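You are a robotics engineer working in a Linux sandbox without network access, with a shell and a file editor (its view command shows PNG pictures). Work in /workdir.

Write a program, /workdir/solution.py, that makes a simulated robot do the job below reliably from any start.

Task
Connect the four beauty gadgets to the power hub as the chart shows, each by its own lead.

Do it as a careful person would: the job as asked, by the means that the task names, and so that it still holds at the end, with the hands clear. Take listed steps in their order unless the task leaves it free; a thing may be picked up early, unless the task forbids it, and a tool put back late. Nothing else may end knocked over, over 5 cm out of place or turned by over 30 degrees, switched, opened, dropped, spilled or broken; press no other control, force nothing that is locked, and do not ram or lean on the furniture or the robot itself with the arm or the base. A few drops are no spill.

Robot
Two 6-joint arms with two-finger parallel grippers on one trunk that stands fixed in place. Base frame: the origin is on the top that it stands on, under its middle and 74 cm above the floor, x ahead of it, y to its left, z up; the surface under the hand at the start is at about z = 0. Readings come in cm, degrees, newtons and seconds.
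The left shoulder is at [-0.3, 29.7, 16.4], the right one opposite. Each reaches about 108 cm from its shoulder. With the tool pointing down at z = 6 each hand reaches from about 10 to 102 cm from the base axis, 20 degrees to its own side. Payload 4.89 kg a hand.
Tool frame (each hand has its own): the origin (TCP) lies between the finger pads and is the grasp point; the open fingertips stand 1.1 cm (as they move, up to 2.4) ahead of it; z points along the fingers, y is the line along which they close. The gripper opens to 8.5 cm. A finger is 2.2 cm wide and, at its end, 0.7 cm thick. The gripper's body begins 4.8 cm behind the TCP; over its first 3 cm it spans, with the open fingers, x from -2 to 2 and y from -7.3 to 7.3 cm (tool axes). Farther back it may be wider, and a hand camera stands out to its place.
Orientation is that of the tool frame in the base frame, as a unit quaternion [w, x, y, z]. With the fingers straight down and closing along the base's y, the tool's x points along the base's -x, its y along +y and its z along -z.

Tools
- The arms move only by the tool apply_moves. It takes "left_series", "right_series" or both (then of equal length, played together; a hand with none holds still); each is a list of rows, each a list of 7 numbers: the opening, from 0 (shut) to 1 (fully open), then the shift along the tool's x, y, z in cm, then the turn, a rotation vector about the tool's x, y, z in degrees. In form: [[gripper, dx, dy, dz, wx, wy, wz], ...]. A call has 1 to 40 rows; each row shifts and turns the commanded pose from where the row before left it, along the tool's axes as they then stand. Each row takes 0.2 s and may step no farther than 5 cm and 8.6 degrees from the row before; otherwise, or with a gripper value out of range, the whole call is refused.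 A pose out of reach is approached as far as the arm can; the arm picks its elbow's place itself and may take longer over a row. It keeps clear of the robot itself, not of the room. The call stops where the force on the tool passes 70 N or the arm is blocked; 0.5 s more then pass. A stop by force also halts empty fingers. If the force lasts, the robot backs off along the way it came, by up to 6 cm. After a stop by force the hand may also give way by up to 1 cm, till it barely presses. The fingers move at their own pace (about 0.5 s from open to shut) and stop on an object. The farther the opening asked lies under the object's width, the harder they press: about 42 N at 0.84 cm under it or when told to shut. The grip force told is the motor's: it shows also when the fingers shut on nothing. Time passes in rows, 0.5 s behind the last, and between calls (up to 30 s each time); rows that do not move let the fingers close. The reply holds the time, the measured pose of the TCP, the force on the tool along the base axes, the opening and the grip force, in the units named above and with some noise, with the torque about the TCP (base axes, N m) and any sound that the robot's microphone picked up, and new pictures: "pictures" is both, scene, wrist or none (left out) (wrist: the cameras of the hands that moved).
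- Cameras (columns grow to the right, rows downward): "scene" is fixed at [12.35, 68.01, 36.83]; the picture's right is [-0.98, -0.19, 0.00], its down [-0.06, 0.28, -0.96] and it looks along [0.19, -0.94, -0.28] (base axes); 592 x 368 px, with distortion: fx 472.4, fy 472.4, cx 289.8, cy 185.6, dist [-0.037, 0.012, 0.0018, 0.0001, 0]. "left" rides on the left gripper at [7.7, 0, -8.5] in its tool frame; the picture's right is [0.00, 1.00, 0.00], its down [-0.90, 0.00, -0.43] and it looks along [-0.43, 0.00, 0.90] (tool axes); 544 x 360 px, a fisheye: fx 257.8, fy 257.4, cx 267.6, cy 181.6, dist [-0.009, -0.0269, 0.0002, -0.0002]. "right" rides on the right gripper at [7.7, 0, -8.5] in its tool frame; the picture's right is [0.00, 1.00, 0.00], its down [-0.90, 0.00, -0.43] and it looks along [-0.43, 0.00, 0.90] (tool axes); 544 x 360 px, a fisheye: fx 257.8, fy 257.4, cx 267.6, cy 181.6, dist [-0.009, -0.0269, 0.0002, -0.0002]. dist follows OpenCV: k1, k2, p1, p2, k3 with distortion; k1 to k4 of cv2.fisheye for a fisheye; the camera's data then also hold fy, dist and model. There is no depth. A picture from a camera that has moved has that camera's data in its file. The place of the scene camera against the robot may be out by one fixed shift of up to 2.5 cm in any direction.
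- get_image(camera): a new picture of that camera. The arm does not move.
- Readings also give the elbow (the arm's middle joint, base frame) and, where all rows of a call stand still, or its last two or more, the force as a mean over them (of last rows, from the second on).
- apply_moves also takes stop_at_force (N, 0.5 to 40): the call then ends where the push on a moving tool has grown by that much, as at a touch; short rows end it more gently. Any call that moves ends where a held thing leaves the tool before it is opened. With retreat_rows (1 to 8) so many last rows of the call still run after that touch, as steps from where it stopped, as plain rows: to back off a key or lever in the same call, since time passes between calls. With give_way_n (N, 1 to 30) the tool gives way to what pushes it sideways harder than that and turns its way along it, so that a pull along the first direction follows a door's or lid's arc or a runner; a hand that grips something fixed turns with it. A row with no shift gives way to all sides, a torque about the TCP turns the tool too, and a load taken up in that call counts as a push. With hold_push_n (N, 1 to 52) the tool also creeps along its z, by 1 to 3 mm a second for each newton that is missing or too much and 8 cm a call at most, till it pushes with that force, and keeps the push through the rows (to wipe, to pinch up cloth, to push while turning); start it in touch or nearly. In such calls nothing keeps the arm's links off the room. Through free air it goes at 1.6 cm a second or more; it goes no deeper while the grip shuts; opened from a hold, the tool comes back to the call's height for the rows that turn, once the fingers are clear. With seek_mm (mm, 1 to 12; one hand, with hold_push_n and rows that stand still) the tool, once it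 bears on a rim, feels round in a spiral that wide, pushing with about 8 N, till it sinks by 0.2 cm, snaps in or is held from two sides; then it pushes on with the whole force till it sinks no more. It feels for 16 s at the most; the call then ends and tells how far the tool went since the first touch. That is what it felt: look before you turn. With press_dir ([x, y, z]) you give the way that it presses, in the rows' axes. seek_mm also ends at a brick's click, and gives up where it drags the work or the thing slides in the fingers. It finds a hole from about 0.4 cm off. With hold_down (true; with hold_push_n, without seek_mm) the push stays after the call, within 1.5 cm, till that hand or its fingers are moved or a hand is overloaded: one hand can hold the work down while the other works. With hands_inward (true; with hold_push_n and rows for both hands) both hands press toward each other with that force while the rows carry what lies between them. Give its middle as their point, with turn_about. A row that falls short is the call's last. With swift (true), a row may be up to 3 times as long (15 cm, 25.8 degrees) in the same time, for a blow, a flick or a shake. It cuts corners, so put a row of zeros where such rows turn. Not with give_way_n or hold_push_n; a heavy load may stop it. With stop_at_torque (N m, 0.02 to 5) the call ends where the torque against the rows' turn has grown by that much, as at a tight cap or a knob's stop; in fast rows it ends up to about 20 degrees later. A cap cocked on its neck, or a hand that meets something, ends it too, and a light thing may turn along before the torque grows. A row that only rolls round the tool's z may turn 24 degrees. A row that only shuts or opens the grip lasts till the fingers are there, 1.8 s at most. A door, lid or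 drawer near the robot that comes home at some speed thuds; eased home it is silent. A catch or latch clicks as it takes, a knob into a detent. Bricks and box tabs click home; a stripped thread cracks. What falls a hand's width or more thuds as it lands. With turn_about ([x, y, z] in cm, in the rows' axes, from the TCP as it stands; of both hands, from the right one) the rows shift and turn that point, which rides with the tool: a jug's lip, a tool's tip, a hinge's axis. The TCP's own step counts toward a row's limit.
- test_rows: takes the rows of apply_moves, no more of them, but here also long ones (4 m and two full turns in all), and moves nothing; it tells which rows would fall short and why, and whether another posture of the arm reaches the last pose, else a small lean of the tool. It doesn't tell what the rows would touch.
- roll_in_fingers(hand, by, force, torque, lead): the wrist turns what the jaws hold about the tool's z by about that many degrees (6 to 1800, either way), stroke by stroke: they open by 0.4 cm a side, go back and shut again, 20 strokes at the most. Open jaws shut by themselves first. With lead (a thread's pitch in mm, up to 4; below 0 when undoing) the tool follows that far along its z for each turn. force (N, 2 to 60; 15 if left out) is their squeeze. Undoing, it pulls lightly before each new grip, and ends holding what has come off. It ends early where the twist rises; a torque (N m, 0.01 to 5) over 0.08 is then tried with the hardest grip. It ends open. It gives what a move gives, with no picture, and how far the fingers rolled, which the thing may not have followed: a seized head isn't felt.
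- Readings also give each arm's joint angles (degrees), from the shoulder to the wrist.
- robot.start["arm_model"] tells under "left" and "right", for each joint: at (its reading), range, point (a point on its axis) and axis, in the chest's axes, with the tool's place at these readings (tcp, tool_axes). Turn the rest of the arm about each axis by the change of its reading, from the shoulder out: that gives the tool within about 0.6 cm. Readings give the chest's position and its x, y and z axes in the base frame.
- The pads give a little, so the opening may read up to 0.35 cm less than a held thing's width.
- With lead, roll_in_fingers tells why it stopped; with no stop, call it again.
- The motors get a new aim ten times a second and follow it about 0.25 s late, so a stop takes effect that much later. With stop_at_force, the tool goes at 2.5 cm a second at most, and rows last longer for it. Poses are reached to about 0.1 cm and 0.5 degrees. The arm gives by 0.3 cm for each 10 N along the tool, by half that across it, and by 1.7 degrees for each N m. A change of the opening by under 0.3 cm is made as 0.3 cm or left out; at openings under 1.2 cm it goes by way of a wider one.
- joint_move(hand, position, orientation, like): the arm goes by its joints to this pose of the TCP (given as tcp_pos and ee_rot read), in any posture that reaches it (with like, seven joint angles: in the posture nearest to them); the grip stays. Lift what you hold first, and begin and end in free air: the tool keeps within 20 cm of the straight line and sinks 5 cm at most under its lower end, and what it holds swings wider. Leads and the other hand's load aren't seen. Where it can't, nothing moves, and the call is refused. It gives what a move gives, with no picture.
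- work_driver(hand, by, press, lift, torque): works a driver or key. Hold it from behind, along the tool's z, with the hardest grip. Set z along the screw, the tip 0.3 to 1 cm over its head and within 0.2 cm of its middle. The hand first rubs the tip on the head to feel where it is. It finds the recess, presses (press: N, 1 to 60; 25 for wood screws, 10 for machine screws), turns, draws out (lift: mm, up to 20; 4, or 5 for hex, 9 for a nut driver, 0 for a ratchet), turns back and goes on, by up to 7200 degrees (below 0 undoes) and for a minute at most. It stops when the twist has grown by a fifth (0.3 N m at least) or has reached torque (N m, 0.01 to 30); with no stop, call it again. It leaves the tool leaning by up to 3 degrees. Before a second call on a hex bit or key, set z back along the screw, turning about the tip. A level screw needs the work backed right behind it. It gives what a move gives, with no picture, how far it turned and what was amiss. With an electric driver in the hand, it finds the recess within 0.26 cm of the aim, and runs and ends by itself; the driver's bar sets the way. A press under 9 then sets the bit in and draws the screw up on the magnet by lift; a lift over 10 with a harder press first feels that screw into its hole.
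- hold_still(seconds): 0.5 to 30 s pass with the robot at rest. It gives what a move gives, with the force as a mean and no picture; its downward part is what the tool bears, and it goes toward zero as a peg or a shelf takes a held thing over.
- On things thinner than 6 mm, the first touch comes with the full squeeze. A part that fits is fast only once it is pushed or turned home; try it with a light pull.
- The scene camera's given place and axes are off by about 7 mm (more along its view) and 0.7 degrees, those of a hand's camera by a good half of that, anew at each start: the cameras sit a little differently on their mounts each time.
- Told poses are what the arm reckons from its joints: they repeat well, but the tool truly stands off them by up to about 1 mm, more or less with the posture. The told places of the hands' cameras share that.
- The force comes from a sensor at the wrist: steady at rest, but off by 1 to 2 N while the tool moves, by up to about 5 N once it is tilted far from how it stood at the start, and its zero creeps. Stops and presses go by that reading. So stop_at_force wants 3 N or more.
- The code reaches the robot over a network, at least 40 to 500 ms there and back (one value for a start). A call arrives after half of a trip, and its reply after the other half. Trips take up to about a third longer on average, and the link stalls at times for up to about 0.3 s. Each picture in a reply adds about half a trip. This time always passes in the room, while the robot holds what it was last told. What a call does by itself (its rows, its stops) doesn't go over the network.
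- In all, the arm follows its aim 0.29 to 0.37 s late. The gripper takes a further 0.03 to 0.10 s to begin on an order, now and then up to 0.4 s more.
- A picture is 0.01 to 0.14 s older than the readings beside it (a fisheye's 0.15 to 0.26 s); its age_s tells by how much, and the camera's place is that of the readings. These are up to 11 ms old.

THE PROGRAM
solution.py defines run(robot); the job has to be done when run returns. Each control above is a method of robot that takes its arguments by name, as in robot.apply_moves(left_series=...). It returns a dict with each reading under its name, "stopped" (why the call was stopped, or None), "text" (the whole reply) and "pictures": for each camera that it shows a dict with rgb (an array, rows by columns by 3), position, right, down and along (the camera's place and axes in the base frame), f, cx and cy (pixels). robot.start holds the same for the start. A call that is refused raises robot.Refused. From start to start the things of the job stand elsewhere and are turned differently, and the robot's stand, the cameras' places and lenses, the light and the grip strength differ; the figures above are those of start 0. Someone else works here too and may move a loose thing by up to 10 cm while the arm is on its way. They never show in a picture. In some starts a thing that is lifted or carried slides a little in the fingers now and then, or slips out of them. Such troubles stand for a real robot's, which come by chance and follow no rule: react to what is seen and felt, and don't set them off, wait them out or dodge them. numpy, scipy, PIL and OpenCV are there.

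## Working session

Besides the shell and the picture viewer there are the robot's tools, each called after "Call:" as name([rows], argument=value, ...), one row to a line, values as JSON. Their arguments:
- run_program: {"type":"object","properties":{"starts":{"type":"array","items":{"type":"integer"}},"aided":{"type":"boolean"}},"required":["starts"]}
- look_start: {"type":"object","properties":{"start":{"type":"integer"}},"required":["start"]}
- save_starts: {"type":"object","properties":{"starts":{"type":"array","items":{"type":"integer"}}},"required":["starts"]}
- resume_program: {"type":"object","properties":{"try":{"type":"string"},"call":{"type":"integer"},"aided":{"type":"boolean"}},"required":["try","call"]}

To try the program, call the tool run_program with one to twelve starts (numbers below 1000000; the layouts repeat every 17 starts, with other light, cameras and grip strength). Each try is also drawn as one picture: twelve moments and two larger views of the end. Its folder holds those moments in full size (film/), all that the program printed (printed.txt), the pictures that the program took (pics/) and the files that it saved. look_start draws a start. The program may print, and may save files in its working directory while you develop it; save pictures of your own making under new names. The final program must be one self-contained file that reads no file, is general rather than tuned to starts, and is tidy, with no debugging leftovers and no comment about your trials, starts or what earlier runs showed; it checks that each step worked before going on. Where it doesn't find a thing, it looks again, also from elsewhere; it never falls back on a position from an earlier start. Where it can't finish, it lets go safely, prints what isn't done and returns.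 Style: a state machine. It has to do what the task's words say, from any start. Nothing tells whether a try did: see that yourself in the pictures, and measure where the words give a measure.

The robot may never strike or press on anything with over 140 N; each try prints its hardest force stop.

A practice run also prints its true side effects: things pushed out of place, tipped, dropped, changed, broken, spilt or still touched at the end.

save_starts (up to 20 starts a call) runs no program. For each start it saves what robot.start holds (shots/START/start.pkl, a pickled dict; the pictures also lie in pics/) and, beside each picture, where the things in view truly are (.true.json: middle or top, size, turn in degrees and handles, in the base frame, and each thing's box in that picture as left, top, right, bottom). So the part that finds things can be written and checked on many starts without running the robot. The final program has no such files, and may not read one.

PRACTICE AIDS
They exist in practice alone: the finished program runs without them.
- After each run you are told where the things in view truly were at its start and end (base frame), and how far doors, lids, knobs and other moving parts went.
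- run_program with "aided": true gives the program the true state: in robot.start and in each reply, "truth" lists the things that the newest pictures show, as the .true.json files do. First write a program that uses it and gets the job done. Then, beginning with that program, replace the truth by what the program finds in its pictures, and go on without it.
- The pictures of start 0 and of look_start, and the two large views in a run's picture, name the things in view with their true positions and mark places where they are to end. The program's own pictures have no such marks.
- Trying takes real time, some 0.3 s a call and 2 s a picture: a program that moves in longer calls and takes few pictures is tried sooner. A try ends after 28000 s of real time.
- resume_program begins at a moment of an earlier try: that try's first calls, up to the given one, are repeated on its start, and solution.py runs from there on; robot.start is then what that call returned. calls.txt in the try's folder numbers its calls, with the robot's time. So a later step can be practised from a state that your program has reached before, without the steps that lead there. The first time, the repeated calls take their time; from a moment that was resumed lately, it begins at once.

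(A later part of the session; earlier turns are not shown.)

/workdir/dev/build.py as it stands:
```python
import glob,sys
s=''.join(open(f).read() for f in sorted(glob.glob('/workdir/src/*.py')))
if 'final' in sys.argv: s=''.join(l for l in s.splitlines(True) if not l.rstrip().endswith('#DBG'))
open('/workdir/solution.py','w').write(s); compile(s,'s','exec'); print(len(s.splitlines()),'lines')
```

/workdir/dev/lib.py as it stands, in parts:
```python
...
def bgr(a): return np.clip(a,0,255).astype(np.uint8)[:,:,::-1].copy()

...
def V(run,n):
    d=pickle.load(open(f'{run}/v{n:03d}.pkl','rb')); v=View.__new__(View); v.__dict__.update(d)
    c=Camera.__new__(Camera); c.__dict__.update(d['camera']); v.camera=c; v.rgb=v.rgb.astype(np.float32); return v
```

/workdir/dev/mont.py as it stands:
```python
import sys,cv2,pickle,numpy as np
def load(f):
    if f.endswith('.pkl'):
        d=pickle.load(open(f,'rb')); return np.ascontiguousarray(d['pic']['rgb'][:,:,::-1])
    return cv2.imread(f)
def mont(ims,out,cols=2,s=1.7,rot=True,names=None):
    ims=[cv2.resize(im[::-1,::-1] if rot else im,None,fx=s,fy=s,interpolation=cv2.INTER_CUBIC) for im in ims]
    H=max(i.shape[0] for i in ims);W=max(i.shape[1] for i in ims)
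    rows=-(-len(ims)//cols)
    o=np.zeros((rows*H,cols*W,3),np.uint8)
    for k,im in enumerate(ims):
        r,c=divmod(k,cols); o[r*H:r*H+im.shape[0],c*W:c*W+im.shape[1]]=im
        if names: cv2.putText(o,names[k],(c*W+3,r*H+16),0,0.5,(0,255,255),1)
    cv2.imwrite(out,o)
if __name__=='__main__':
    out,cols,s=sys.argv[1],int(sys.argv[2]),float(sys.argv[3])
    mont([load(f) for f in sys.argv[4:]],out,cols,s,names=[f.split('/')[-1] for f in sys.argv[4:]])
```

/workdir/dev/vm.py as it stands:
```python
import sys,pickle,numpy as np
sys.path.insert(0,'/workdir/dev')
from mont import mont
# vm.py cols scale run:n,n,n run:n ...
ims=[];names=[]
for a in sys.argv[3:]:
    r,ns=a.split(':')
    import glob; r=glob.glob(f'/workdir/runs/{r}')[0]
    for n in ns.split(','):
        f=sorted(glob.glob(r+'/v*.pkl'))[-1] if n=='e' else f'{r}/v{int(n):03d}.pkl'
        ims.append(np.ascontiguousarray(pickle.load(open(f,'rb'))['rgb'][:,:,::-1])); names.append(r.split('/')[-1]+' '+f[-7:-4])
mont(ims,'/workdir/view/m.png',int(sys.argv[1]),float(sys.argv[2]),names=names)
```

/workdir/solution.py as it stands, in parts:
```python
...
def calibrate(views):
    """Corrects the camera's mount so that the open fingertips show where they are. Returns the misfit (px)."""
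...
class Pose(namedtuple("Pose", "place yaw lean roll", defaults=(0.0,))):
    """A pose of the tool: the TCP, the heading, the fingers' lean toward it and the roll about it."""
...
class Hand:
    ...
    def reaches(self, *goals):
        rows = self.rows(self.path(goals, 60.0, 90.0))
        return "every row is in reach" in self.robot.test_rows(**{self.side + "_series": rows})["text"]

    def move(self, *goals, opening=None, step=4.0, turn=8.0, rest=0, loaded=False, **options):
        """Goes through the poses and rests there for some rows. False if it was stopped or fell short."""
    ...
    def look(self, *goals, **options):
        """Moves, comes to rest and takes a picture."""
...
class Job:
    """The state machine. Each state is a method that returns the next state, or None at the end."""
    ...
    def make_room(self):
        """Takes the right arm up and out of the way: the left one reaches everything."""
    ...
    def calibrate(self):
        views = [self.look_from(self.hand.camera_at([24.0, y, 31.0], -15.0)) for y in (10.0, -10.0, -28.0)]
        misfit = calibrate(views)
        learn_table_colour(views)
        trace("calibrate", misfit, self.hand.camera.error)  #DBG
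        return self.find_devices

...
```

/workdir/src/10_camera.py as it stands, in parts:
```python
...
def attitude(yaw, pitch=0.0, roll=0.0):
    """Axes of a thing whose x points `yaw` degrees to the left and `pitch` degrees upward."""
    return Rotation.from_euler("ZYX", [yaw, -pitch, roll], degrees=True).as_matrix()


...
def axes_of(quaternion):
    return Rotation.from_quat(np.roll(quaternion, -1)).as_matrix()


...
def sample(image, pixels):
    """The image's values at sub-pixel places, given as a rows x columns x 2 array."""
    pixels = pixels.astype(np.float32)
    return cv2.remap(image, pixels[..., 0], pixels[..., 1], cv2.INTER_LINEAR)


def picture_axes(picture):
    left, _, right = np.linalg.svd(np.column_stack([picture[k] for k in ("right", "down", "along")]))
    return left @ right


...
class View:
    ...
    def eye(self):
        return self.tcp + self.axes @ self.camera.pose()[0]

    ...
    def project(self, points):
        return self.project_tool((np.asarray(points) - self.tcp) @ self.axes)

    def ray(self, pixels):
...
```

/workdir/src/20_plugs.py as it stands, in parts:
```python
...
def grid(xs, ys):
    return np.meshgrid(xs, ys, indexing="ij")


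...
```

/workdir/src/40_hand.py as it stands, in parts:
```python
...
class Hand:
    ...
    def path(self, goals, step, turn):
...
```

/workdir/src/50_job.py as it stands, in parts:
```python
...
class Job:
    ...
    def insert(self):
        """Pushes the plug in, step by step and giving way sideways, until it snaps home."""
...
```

View /workdir/view/m.png

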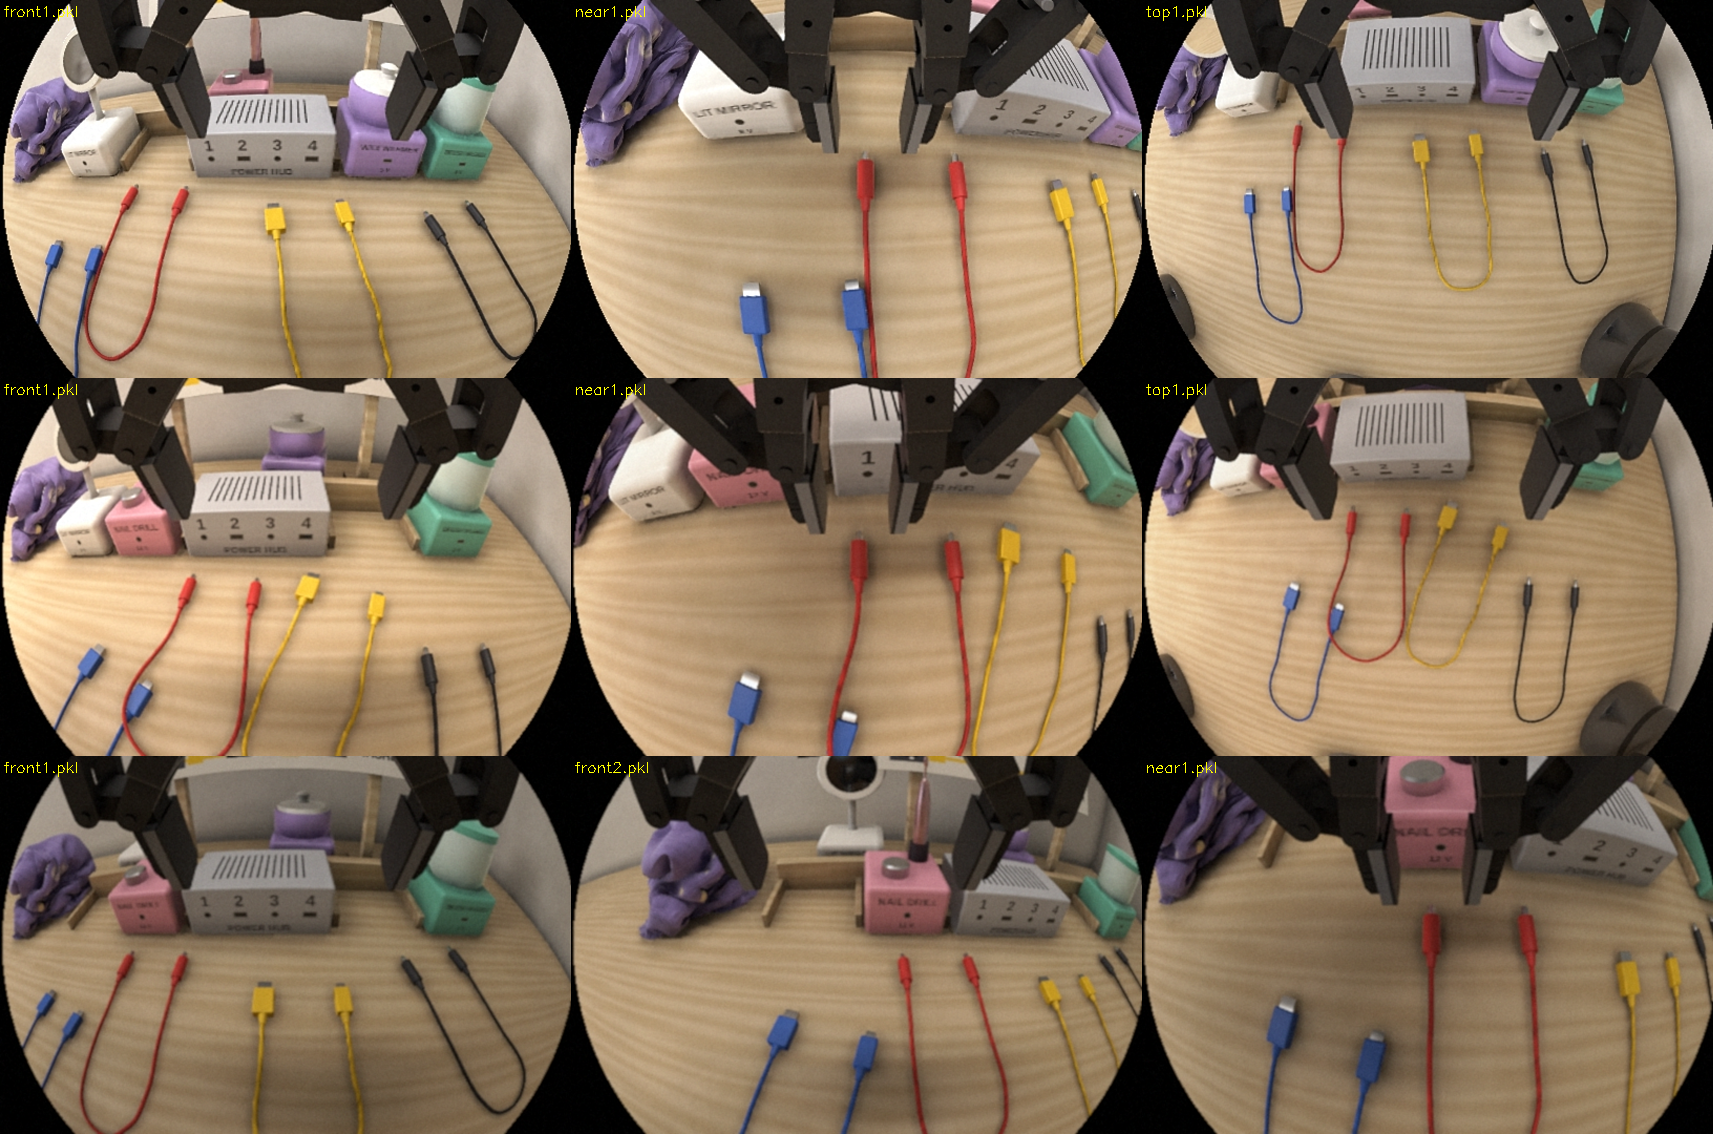

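```bash
cd /workdir && cat > dev/exp2.py <<'EOF'

def run(robot):
    j=Job(robot); j.make_room(); j.calibrate(); h=j.hand
    for p in [Pose(np.array([36.,-8,30]),0,45),Pose(np.array([40.,-8,17]),0,60),Pose(np.array([40.,-18,22]),20,50),Pose(np.array([38.,12,27]),-10,45),
              Pose(np.array([38.,28,30]),-40,45),Pose(np.array([52.,36,30]),-80,45),Pose(np.array([60.,32,26]),-90,55),Pose(np.array([38.,28,36]),-40,30),Pose(np.array([36.,-30,34]),30,40),Pose(np.array([44.,-42,32]),45,25)]:
        if h.reaches(p): h.look(p); print('ok',p.place,h.reply['stopped'])
        else: print('no',p.place)
    h.move(Pose(np.array([34.,-20,34]),0,0))
EOF
python3 dev/build.py && cat dev/exp2.py >> solution.py
```

```text
1170 lines
```

Call:
run_program(starts=[2,12])

```text
start 2: the program ran to its end; ended at 41 s after 26 calls; force stops 0; side effects: none; picture: runs/013_start2/film.png
truly, at the start (base frame, cm): red lead middle [27.9, 3.3, 0.2]; red plug middle [38.3, -0.1, 0.6], turned -92.0 degrees; red plug middle [38.6, 6.7, 0.6], turned -92.0 degrees; blue lead middle [19.0, 10.1, 0.2]; blue plug middle [29.1, 14.5, 0.5], turned -85.0 degrees; blue plug middle [29.6, 7.7, 0.5], turned -85.0 degrees; black lead middle [25.3, -32.1, 0.2]; black plug middle [36.3, -33.0, 0.6], turned -77.0 degrees; black plug middle [34.7, -26.4, 0.6], turned -77.0 degrees; yellow lead middle [26.1, -15.0, 0.2]; yellow plug middle [36.0, -10.2, 0.5], turned -82.0 degrees; yellow plug middle [36.8, -17.0, 0.5], turned -82.0 degrees; brush washer middle [47.5, -33.0, 7.1], turned -90.0 degrees; wax warmer middle [47.5, -22.4, 6.3], turned -90.0 degrees; lit mirror middle [47.5, 15.8, 10.5], turned -90.0 degrees; power hub middle [47.5, -8.5, 3.1], turned -90.0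 degrees
truly, at the end (base frame, cm): red lead middle [27.9, 3.3, 0.2]; red plug middle [38.3, -0.1, 0.6], turned -92.0 degrees; red plug middle [38.6, 6.7, 0.6], turned -92.0 degrees; blue lead middle [19.0, 10.1, 0.2]; blue plug middle [29.1, 14.5, 0.5], turned -85.0 degrees; blue plug middle [29.6, 7.7, 0.5], turned -85.0 degrees; black lead middle [25.3, -32.1, 0.2]; black plug middle [36.3, -33.0, 0.6], turned -77.0 degrees; black plug middle [34.7, -26.4, 0.6], turned -77.0 degrees; yellow lead middle [26.1, -15.0, 0.2]; yellow plug middle [36.0, -10.2, 0.5], turned -82.0 degrees; yellow plug middle [36.8, -17.0, 0.5], turned -82.0 degrees; wax warmer middle [47.5, -22.4, 6.3], turned -90.0 degrees; brush washer middle [47.5, -33.0, 7.1], turned -90.0 degrees; power hub middle [47.5, -8.5, 3.1], turned -90.0 degrees; nail drill middle [59.5, -4.2, 9.4], turned -91.0 degrees
ok [36. -8. 30.] None
ok [40. -8. 17.] None
ok [ 40. -18.  22.] None
ok [38. 12. 27.] None
ok [38. 28. 30.] None
ok [52. 36. 30.] None
ok [60. 32. 26.] None
ok [38. 28. 36.] None
ok [ 36. -30.  34.] None
no [ 44. -42.  32.]

start 12: the program ran to its end; ended at 39 s after 26 calls; force stops 0; side effects: none; picture: runs/013_start12/film.png
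truly, at the start (base frame, cm): red lead middle [26.4, 2.4, 0.2]; red plug middle [36.9, -0.9, 0.6], turned -90.0 degrees; red plug middle [36.9, 5.9, 0.6], turned -90.0 degrees; blue lead middle [19.0, 15.3, 0.2]; blue plug middle [30.0, 16.2, 0.5], turned -103.0 degrees; blue plug middle [28.3, 9.6, 0.5], turned -103.0 degrees; black lead middle [27.0, -29.6, 0.2]; black plug middle [38.0, -30.6, 0.6], turned -77.0 degrees; black plug middle [36.5, -24.0, 0.6], turned -77.0 degrees; yellow lead middle [22.8, -13.3, 0.2]; yellow plug middle [33.3, -9.7, 0.5], turned -89.0 degrees; yellow plug middle [33.3, -16.5, 0.5], turned -89.0 degrees; nail drill middle [47.5, 5.2, 9.4], turned -90.0 degrees; power hub middle [47.5, -8.5, 3.1], turned -90.0 degrees; lit mirror middle [59.8, 11.6, 10.5], turned -91.0 degrees; wax warmer middle [59.8, -13.6, 6.3], turned -93.0 degrees
truly, at the end (base frame, cm): red lead middle [26.4, 2.4, 0.2]; red plug middle [36.9, -0.9, 0.6], turned -90.0 degrees; red plug middle [36.9, 5.9, 0.6], turned -90.0 degrees; blue lead middle [19.0, 15.3, 0.2]; blue plug middle [30.0, 16.2, 0.5], turned -103.0 degrees; blue plug middle [28.3, 9.6, 0.5], turned -103.0 degrees; black lead middle [27.0, -29.6, 0.2]; black plug middle [38.0, -30.6, 0.6], turned -77.0 degrees; black plug middle [36.5, -24.0, 0.6], turned -77.0 degrees; yellow lead middle [22.8, -13.3, 0.2]; yellow plug middle [33.3, -9.7, 0.5], turned -89.0 degrees; yellow plug middle [33.3, -16.5, 0.5], turned -89.0 degrees; brush washer middle [47.5, -33.0, 7.1], turned -90.0 degrees; power hub middle [47.5, -8.5, 3.1], turned -90.0 degrees; wax warmer middle [59.8, -13.6, 6.3], turned -93.0 degrees; nail drill middle [47.5, 5.2, 9.4], turned -90.0 degrees
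ok [36. -8. 30.] None
ok [40. -8. 17.] None
ok [ 40. -18.  22.] None
ok [38. 12. 27.] None
ok [38. 28. 30.] None
ok [52. 36. 30.] None
ok [60. 32. 26.] None
ok [38. 28. 36.] None
ok [ 36. -30.  34.] None
no [ 44. -42.  32.]
```

```bash
cd /workdir && python3 dev/vm.py 3 1.05 013_start2:4,5,6,7,8,9,10,12 013_start12:5,7,9,10
```

```text
(no output)
```

View /workdir/view/m.png

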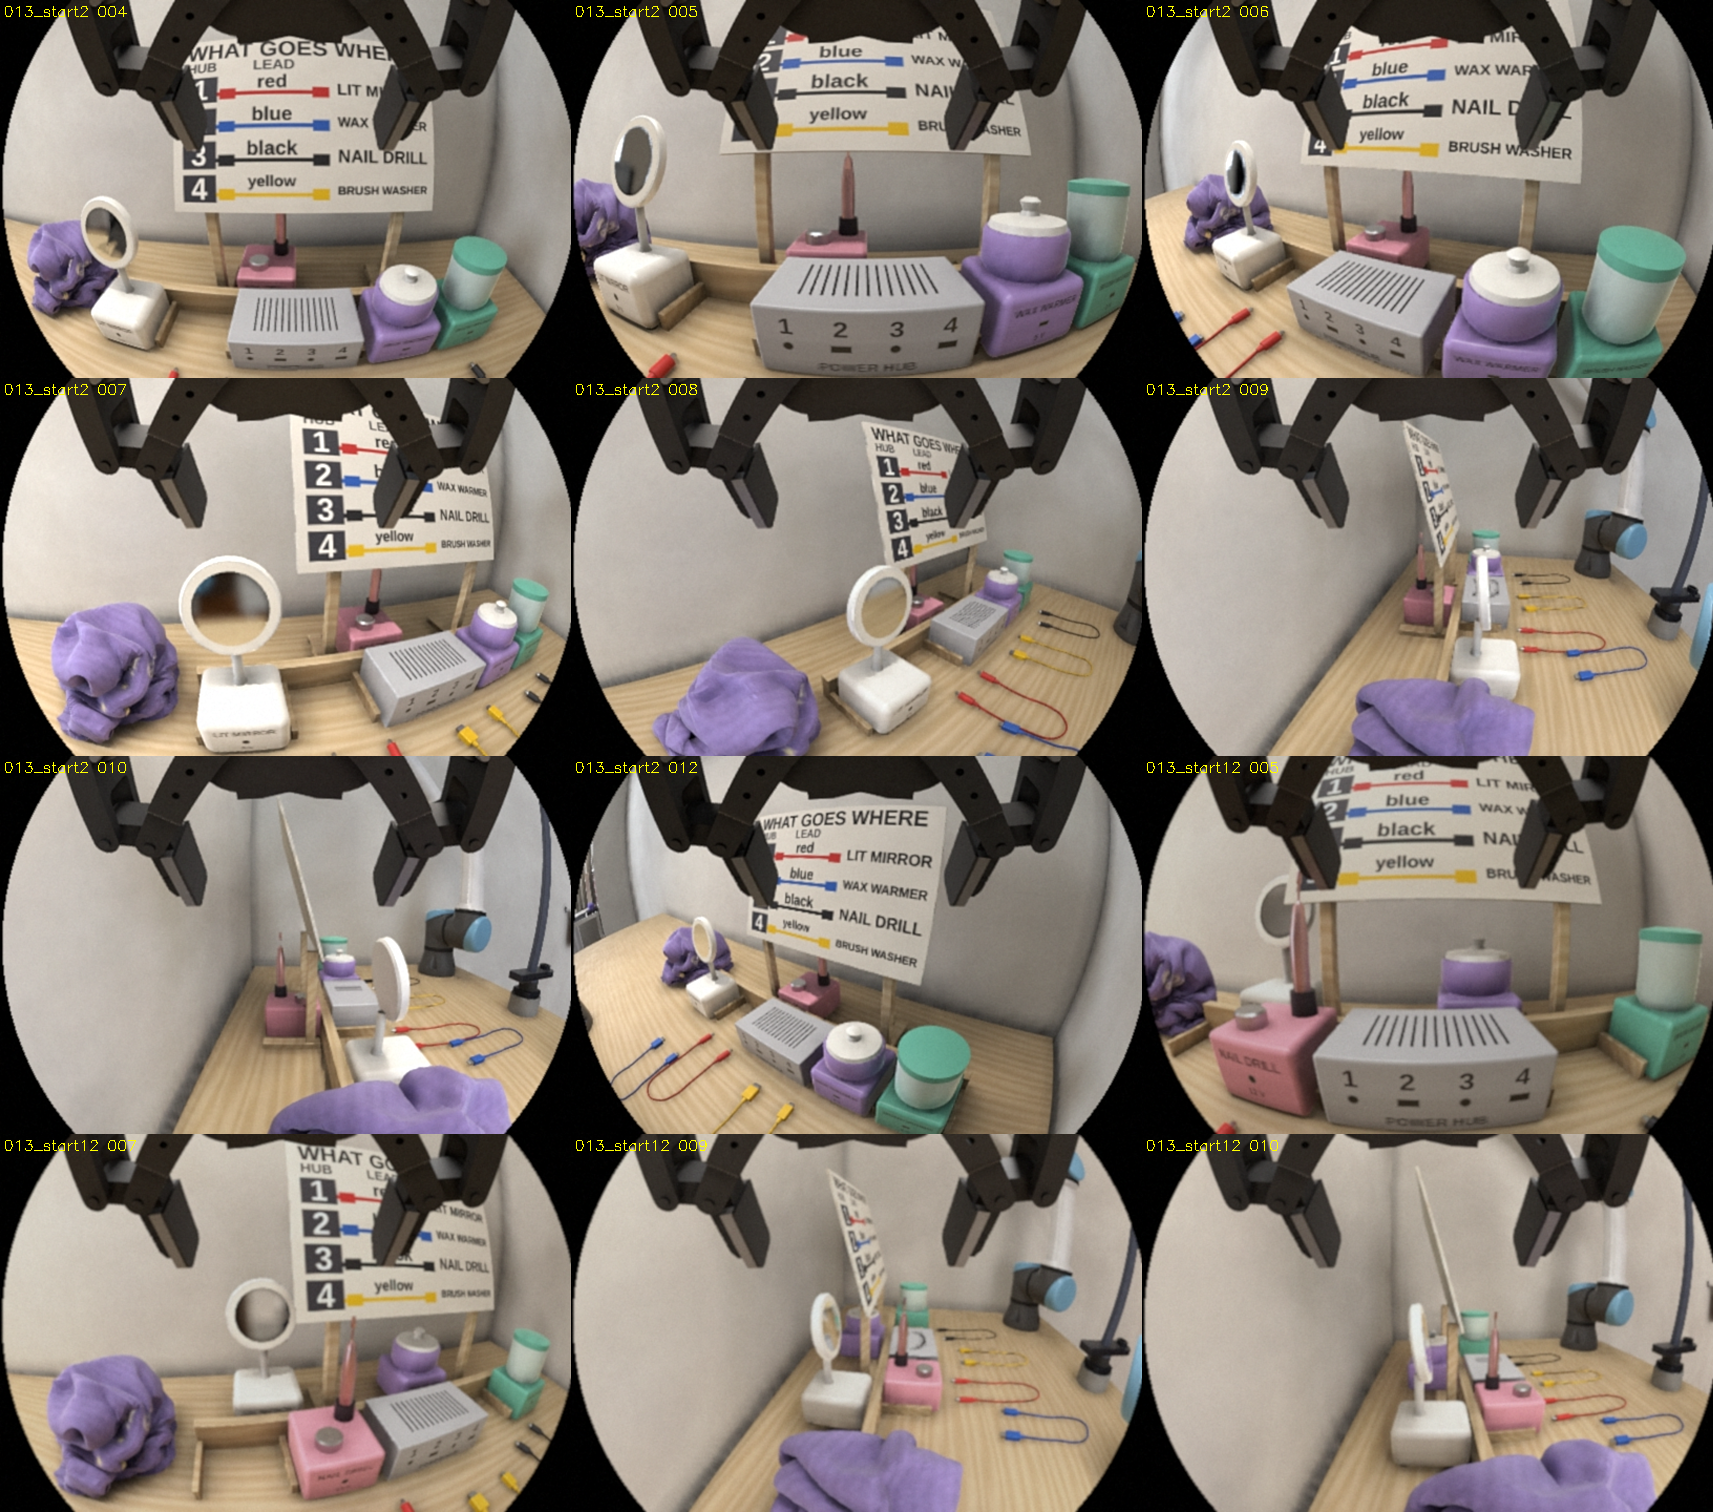

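```bash
cd /workdir && cat > dev/tri.py <<'EOF'
import sys; sys.path.insert(0,'/workdir/dev')
from lib import *
from mont import mont
def tri(obs,s=1.05):
    A=np.zeros((3,3));b=np.zeros(3);R=[]
    for v,(u,w) in obs:
        r=v.ray([543-((u+.5)/s-.5),359-((w+.5)/s-.5)]); P=np.eye(3)-np.outer(r,r); A+=P; b+=P@v.eye(); R.append((P,v.eye()))
    x=np.linalg.solve(A,b); return x.round(2),[round(float(np.linalg.norm(P@(x-e))),2) for P,e in R]
def box(c,size,yaw=0):
    c=np.array(c,float);P=np.array([(x,y,z) for x in(-.5,.5) for y in(-.5,.5) for z in(-.5,.5)])*size@attitude(yaw).T+c
    return [np.linspace(P[i],P[j],12) for i in range(8) for j in range(i) if bin(i^j).count('1')==1]
def cyl(x,y,r,z0,z1):
    a=np.linspace(0,2*np.pi,25); return [np.column_stack([x+r*np.cos(a),y+r*np.sin(a),0*a+z]) for z in (z0,z1)]
def over(v,lines,at,half=60,s=4):
    c=v.project(np.array(at,float)).round().astype(int); im=cv2.copyMakeBorder(bgr(v.rgb),200,200,200,200,0)
    im=cv2.resize(im[c[1]+200-half:c[1]+200+half,c[0]+200-half:c[0]+200+half],None,fx=s,fy=s,interpolation=cv2.INTER_CUBIC)
    for l in lines: cv2.polylines(im,[(((v.project(l)-c+half+.5)*s-.5)*16).astype(np.int32)],False,(0,255,0),1,cv2.LINE_AA,4)
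    return im
a={n:V('/workdir/runs/013_start2',n) for n in range(4,13)}; b={n:V('/workdir/runs/013_start12',n) for n in range(4,13)}
if __name__=='__main__':
    print('BL',tri([(a[4],(175,211)),(a[7],(297,194)),(a[5],(149,154)),(a[8],(320,191)),(a[10],(322,204))]))
    print('BR',tri([(a[4],(433,210)),(a[7],(494,182)),(a[5],(459,155)),(a[12],(350,227))]))
    print('TL',tri([(a[8],(291,43)),(a[10],(279,41)),(a[9],(261,44))]))
    print('pen tip',tri([(a[10],(281,176)),(b[5],(0,0))][:1]+[(a[9],(279,156))]))
    print('leg L top',tri([(a[5],(191,154)),(a[7],(333,194)),(a[4],(213,213))]))
    print('leg R top',tri([(a[5],(421,155)),(a[4],(398,212)),(a[6],(390,182))]))
    print('holder top',tri([(a[5],(277,220)),(a[7],(373,223)),(a[4],(281,243)),(a[6],(267,217))]))
    print('knob drill',tri([(a[5],(245,235)),(a[7],(365,243)),(a[4],(259,261)),(a[6],(232,229))]))
    print('wax knob top (bay)',tri([(a[5],(459,199)),(a[4],(412,269)),(a[6],(377,253)),(a[12],(283,271))]))
    print('mirror top (bay)',tri([(a[5],(71,116)),(a[4],(100,197)),(a[7],(229,178)),(a[8],(313,188))]))
    print('mirror stem top',tri([(a[5],(70,208)),(a[4],(122,268)),(a[7],(236,277)),(a[8],(307,267))]))
    print('mirror stem foot',tri([(a[5],(73,250)),(a[4],(131,290)),(a[7],(239,306)),(a[8],(307,291))]))
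EOF
python3 dev/tri.py
```

```text
BL (array([55.32,  7.82, 16.47]), [0.14, 0.18, 0.15, 0.41, 0.17])
BR (array([ 55.35, -28.15,  16.35]), [0.13, 0.32, 0.19, 0.32])
TL (array([61.33,  8.17, 39.16]), [0.29, 0.09, 0.28])
pen tip (array([61.42, -4.77, 18.56]), [0.18, 0.18])
leg L top (array([56.35,  2.9 , 15.88]), [0.29, 0.25, 0.26])
leg R top (array([ 55.96, -22.9 ,  16.01]), [0.18, 0.12, 0.14])
holder top (array([61.89, -6.38,  7.83]), [0.07, 0.06, 0.13, 0.23])
knob drill (array([57.58, -3.01,  7.03]), [0.2, 0.13, 0.09, 0.26])
wax knob top (bay) (array([ 47.64, -22.41,  12.22]), [0.07, 0.05, 0.09, 0.19])
mirror top (bay) (array([49.03, 15.44, 20.81]), [0.18, 0.16, 0.07, 0.09])
mirror stem top (array([49.03, 15.7 , 10.27]), [0.61, 0.23, 0.29, 0.29])
mirror stem foot (array([48.91, 15.76,  5.96]), [0.24, 0.35, 0.29, 0.1])
```

```bash
cd /workdir && cat > dev/t16.py <<'EOF'
import sys; sys.path.insert(0,'/workdir/dev')
from tri import *
def drill(x,y): return box((x,y,3),(10,8.8,6))+cyl(x+2.3,y-2.2,1.0,6,8.3)+cyl(x+2.3,y-2.2,.75,11,16)+cyl(x+2.3,y-2.2,.1,18.8,18.8)+cyl(x-2,y+1.2,1.3,6,7.1)
def wax(x,y): return box((x,y,3),(10,9.2,6))+cyl(x,y,4.2,6,10)+cyl(x,y,3.7,10.7,10.7)+cyl(x,y,.9,11.6,12.5)
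def mirror(x,y):
    t=np.linspace(0,2*np.pi,40)
    return box((x,y,3),(10,9.8,6))+cyl(x+1.5,y,.55,6,10.3)+[np.column_stack([0*t+x+1.5+d,y+5.3*np.cos(t),15.6+5.3*np.sin(t)]) for d in(-.6,.6)]
rail=box((53.1,-8.4,2),(1.2,60,4))
chart=[np.array([(55.3,8,16.4),(55.3,-28,16.4),(61.3,-28,39.2),(61.3,8,39.2),(55.3,8,16.4)])]+box((56.6,2.8,10),(1.4,1.6,20))+box((56.6,-22.8,10),(1.4,1.6,20))
ims=[over(a[5],drill(59.5,-4.2)+chart,(61,-5,12),55,5),over(a[10],drill(59.5,-4.2)+chart+rail,(57,0,10),68,4),over(b[7],drill(47.5,5.2)+rail,(48,5,9),90,3),
over(a[6],wax(47.5,-22.4),(47.5,-22.4,8),68,4),over(a[7],mirror(47.5,15.8)+rail,(48,15,11),90,3),over(b[10],mirror(59.8,11.6)+rail+chart,(57,11,10),90,3)]
mont(ims,'/workdir/view/m.png',3,1.0)
EOF
python3 dev/t16.py
```

```text
(no output)
```

View /workdir/view/m.png

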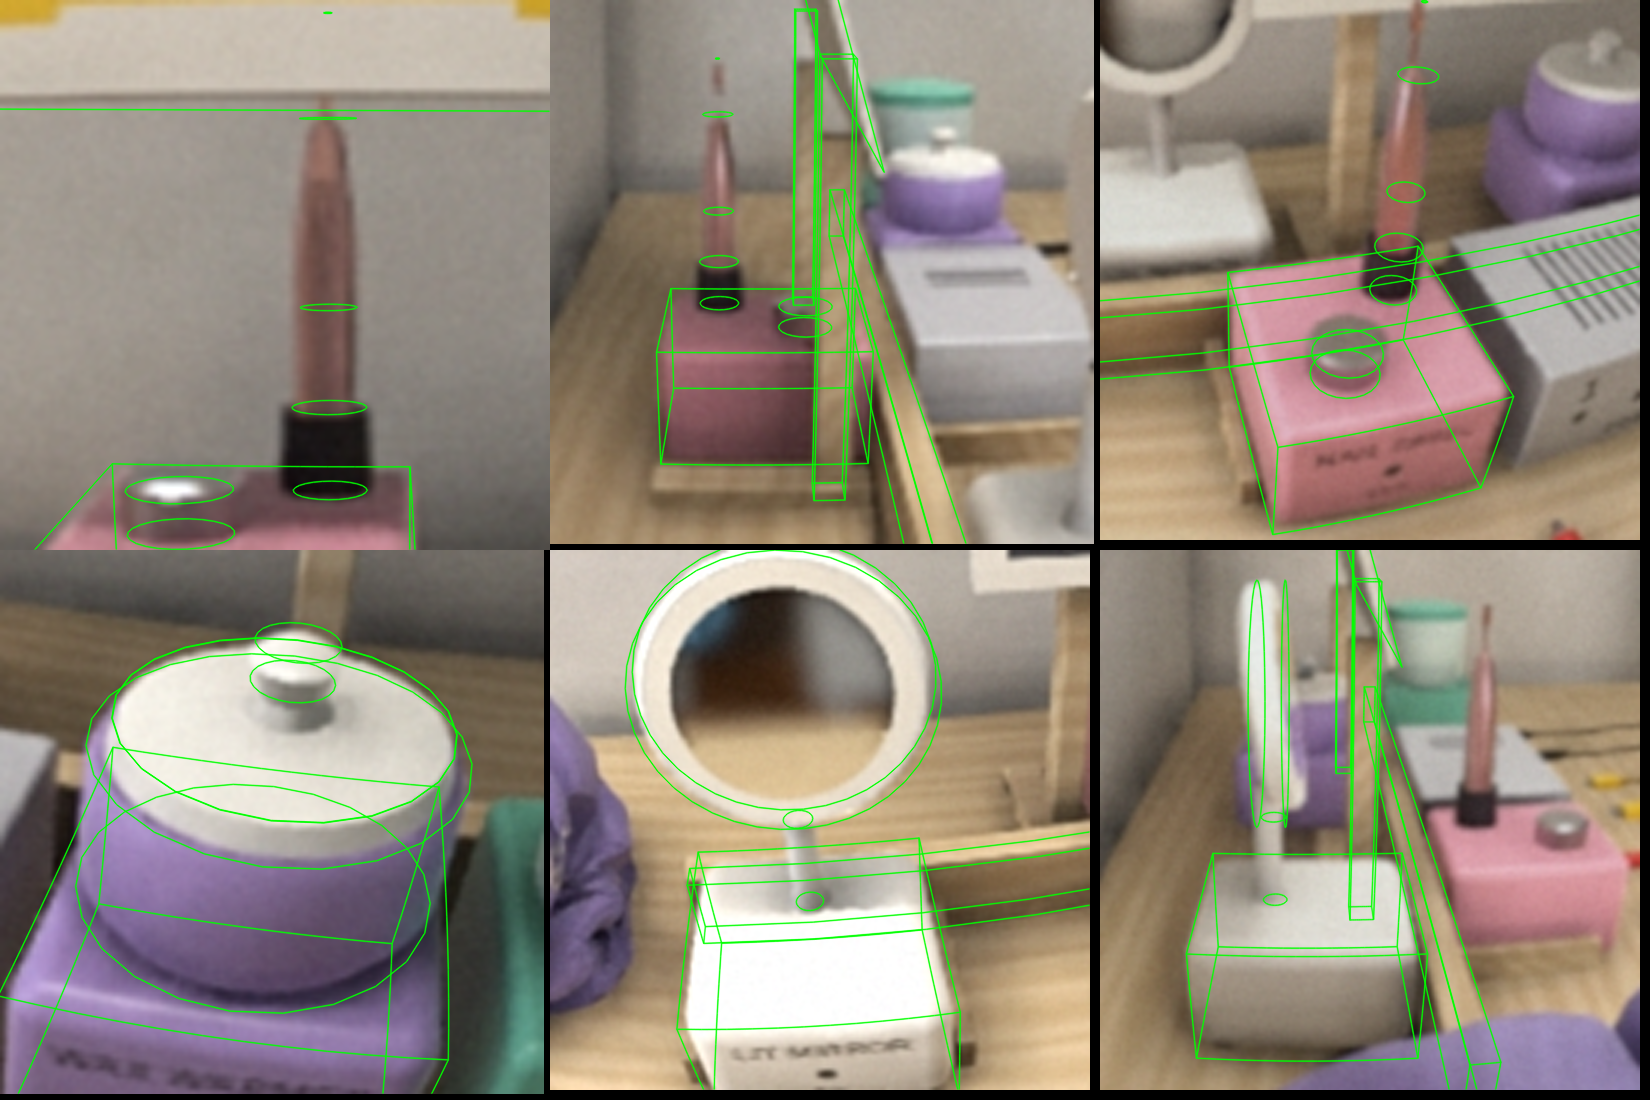

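```bash
cd /workdir
cat > dev/t17.py <<'EOF'
import sys; sys.path.insert(0,'/workdir/dev')
from tri import *
def plane(v,h,x0,x1,y0,y1,c=.08):
    xs,ys=grid(np.arange(x0,x1,c),np.arange(y0,y1,c)); im=bgr(1.25*sample(v.rgb,v.project(np.stack([xs,ys,0*xs+h],-1))))
    for x in range(x0,x1,5): cv2.line(im,(0,int((x-x0)/c)),(2000,int((x-x0)/c)),(0,255,0),1)
    for y in range(y0,y1,5): cv2.line(im,(int((y-y0)/c),0),(int((y-y0)/c),12),(0,255,0),1)
    return im
mont([plane(a[10],0,50,80,-10,30),plane(a[9],0,50,80,-10,30),plane(a[7],0,50,80,-10,30),plane(a[10],1,50,80,-10,30),plane(a[7],1,50,80,-10,30),plane(a[12],0,50,80,-50,-10)],'/workdir/view/m.png',3,1.0)
EOF
python3 dev/t17.py; python3 - <<'EOF'
import cv2,glob,numpy as np
fs=sorted(glob.glob('/workdir/runs/012_start5/pics/*scene.png'))
ims=[cv2.imread(fs[i]) for i in (2,4,6)]+[cv2.imread('/workdir/start0/pics/000_scene.png')]
cr=[ims[0][0:250,90:290],ims[1][0:200,200:400],ims[2][0:200,240:440]]
cr=[cv2.resize(c,None,fx=500/c.shape[1],fy=500/c.shape[1],interpolation=cv2.INTER_CUBIC) for c in cr]
cr=[cv2.copyMakeBorder(c,0,625-c.shape[0],0,0,0) for c in cr]
m=cv2.imread('/workdir/view/m.png'); cv2.imwrite('/workdir/view/m.png',np.vstack([m[:,:1500],np.hstack(cr)]))
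EOF
```

```text
(no output)
```

View /workdir/view/m.png

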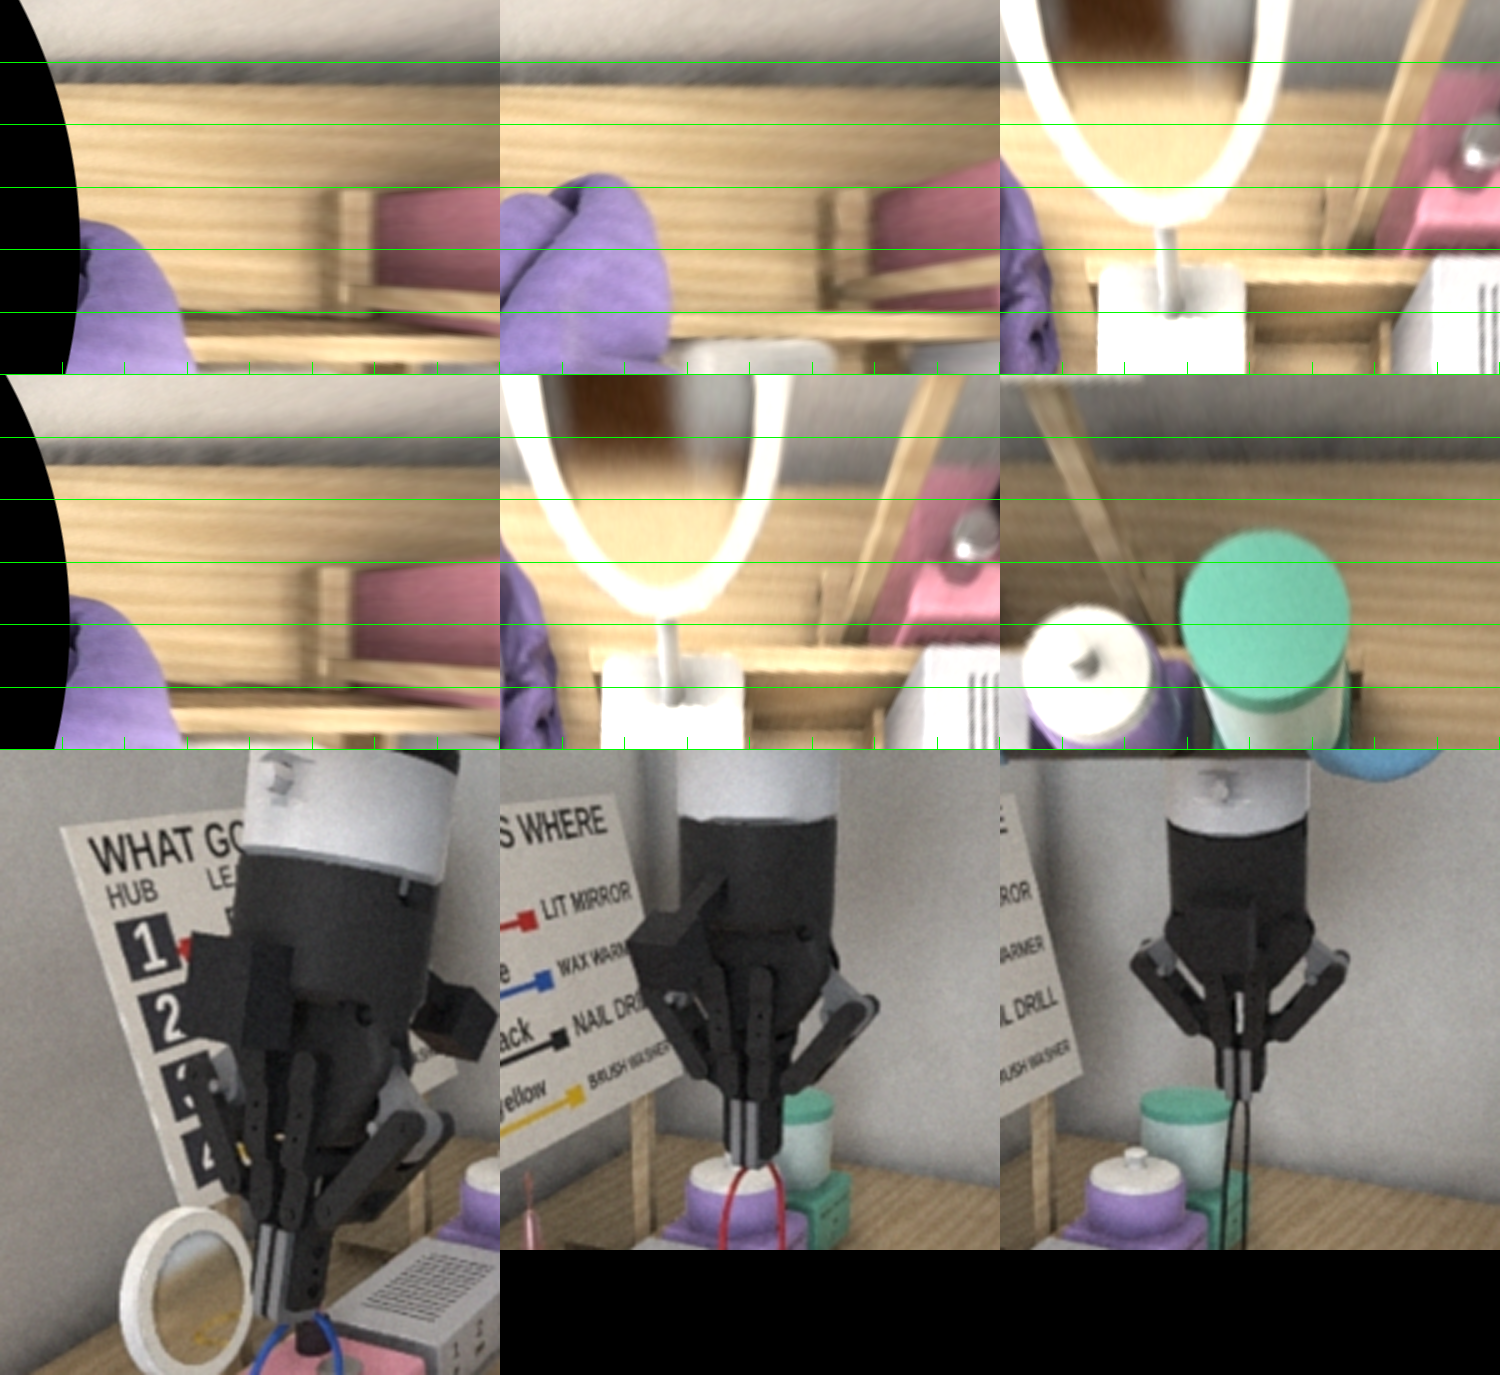

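```bash
cd /workdir && cat > dev/t18.py <<'EOF'
import sys; sys.path.insert(0,'/workdir/dev')
from lib import *
from tri import box
from mont import mont
ims=[]
for s in range(17):
    st=pickle.load(open(f'/workdir/shots/{s}/start.pkl','rb')); p=st['pictures']['scene']; A=picture_axes(p); K=np.array([[p['f'],0,p['cx']],[0,p['fy'],p['cy']],[0,0,1]])
    def pr(P): return cv2.projectPoints((np.atleast_2d(P)-p['position'])@A,np.zeros(3),np.zeros(3),K,np.array(p['dist'],float))[0][:,0]
    for side in('left','right'):
        t=np.array(st[side+'_tcp_pos']); R=axes_of(st[side+'_ee_rot']); c=t+R@[0,0,-8]; d=np.linalg.norm(c-p['position']); px=pr(c)[0]; h=int(p['f']*15/d)
        ray=(c-p['position'])/d
        if h<px[0]<590-h and h*.5<px[1]<368-h*.6 and abs(ray[1])>.45:
            im=cv2.copyMakeBorder(bgr(np.asarray(p['rgb'],float)*1.3),200,200,200,200,0); u,v=px.round().astype(int); k=400/(2*h)
            im=cv2.resize(im[v+200-h:v+200+h,u+200-h:u+200+h],(400,400),interpolation=cv2.INTER_CUBIC)
            for q in [(7.7,0,-8.5),(-7.7,0,-8.5),(0,0,0)]: cv2.circle(im,tuple(((pr(t+R@q)[0]-(u,v)+h)*k).astype(int).tolist()),3,(0,255,0) if q[0]>=0 else (0,0,255),-1)
            ims.append((d,im,f'{s}{side}'))
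ims.sort(key=lambda x:x[0]); print(len(ims)); mont([i[1] for i in ims[:8]],'/workdir/view/m.png',4,1.0,rot=False,names=[i[2] for i in ims[:8]])
EOF
python3 dev/t18.py
```

```text
3
```

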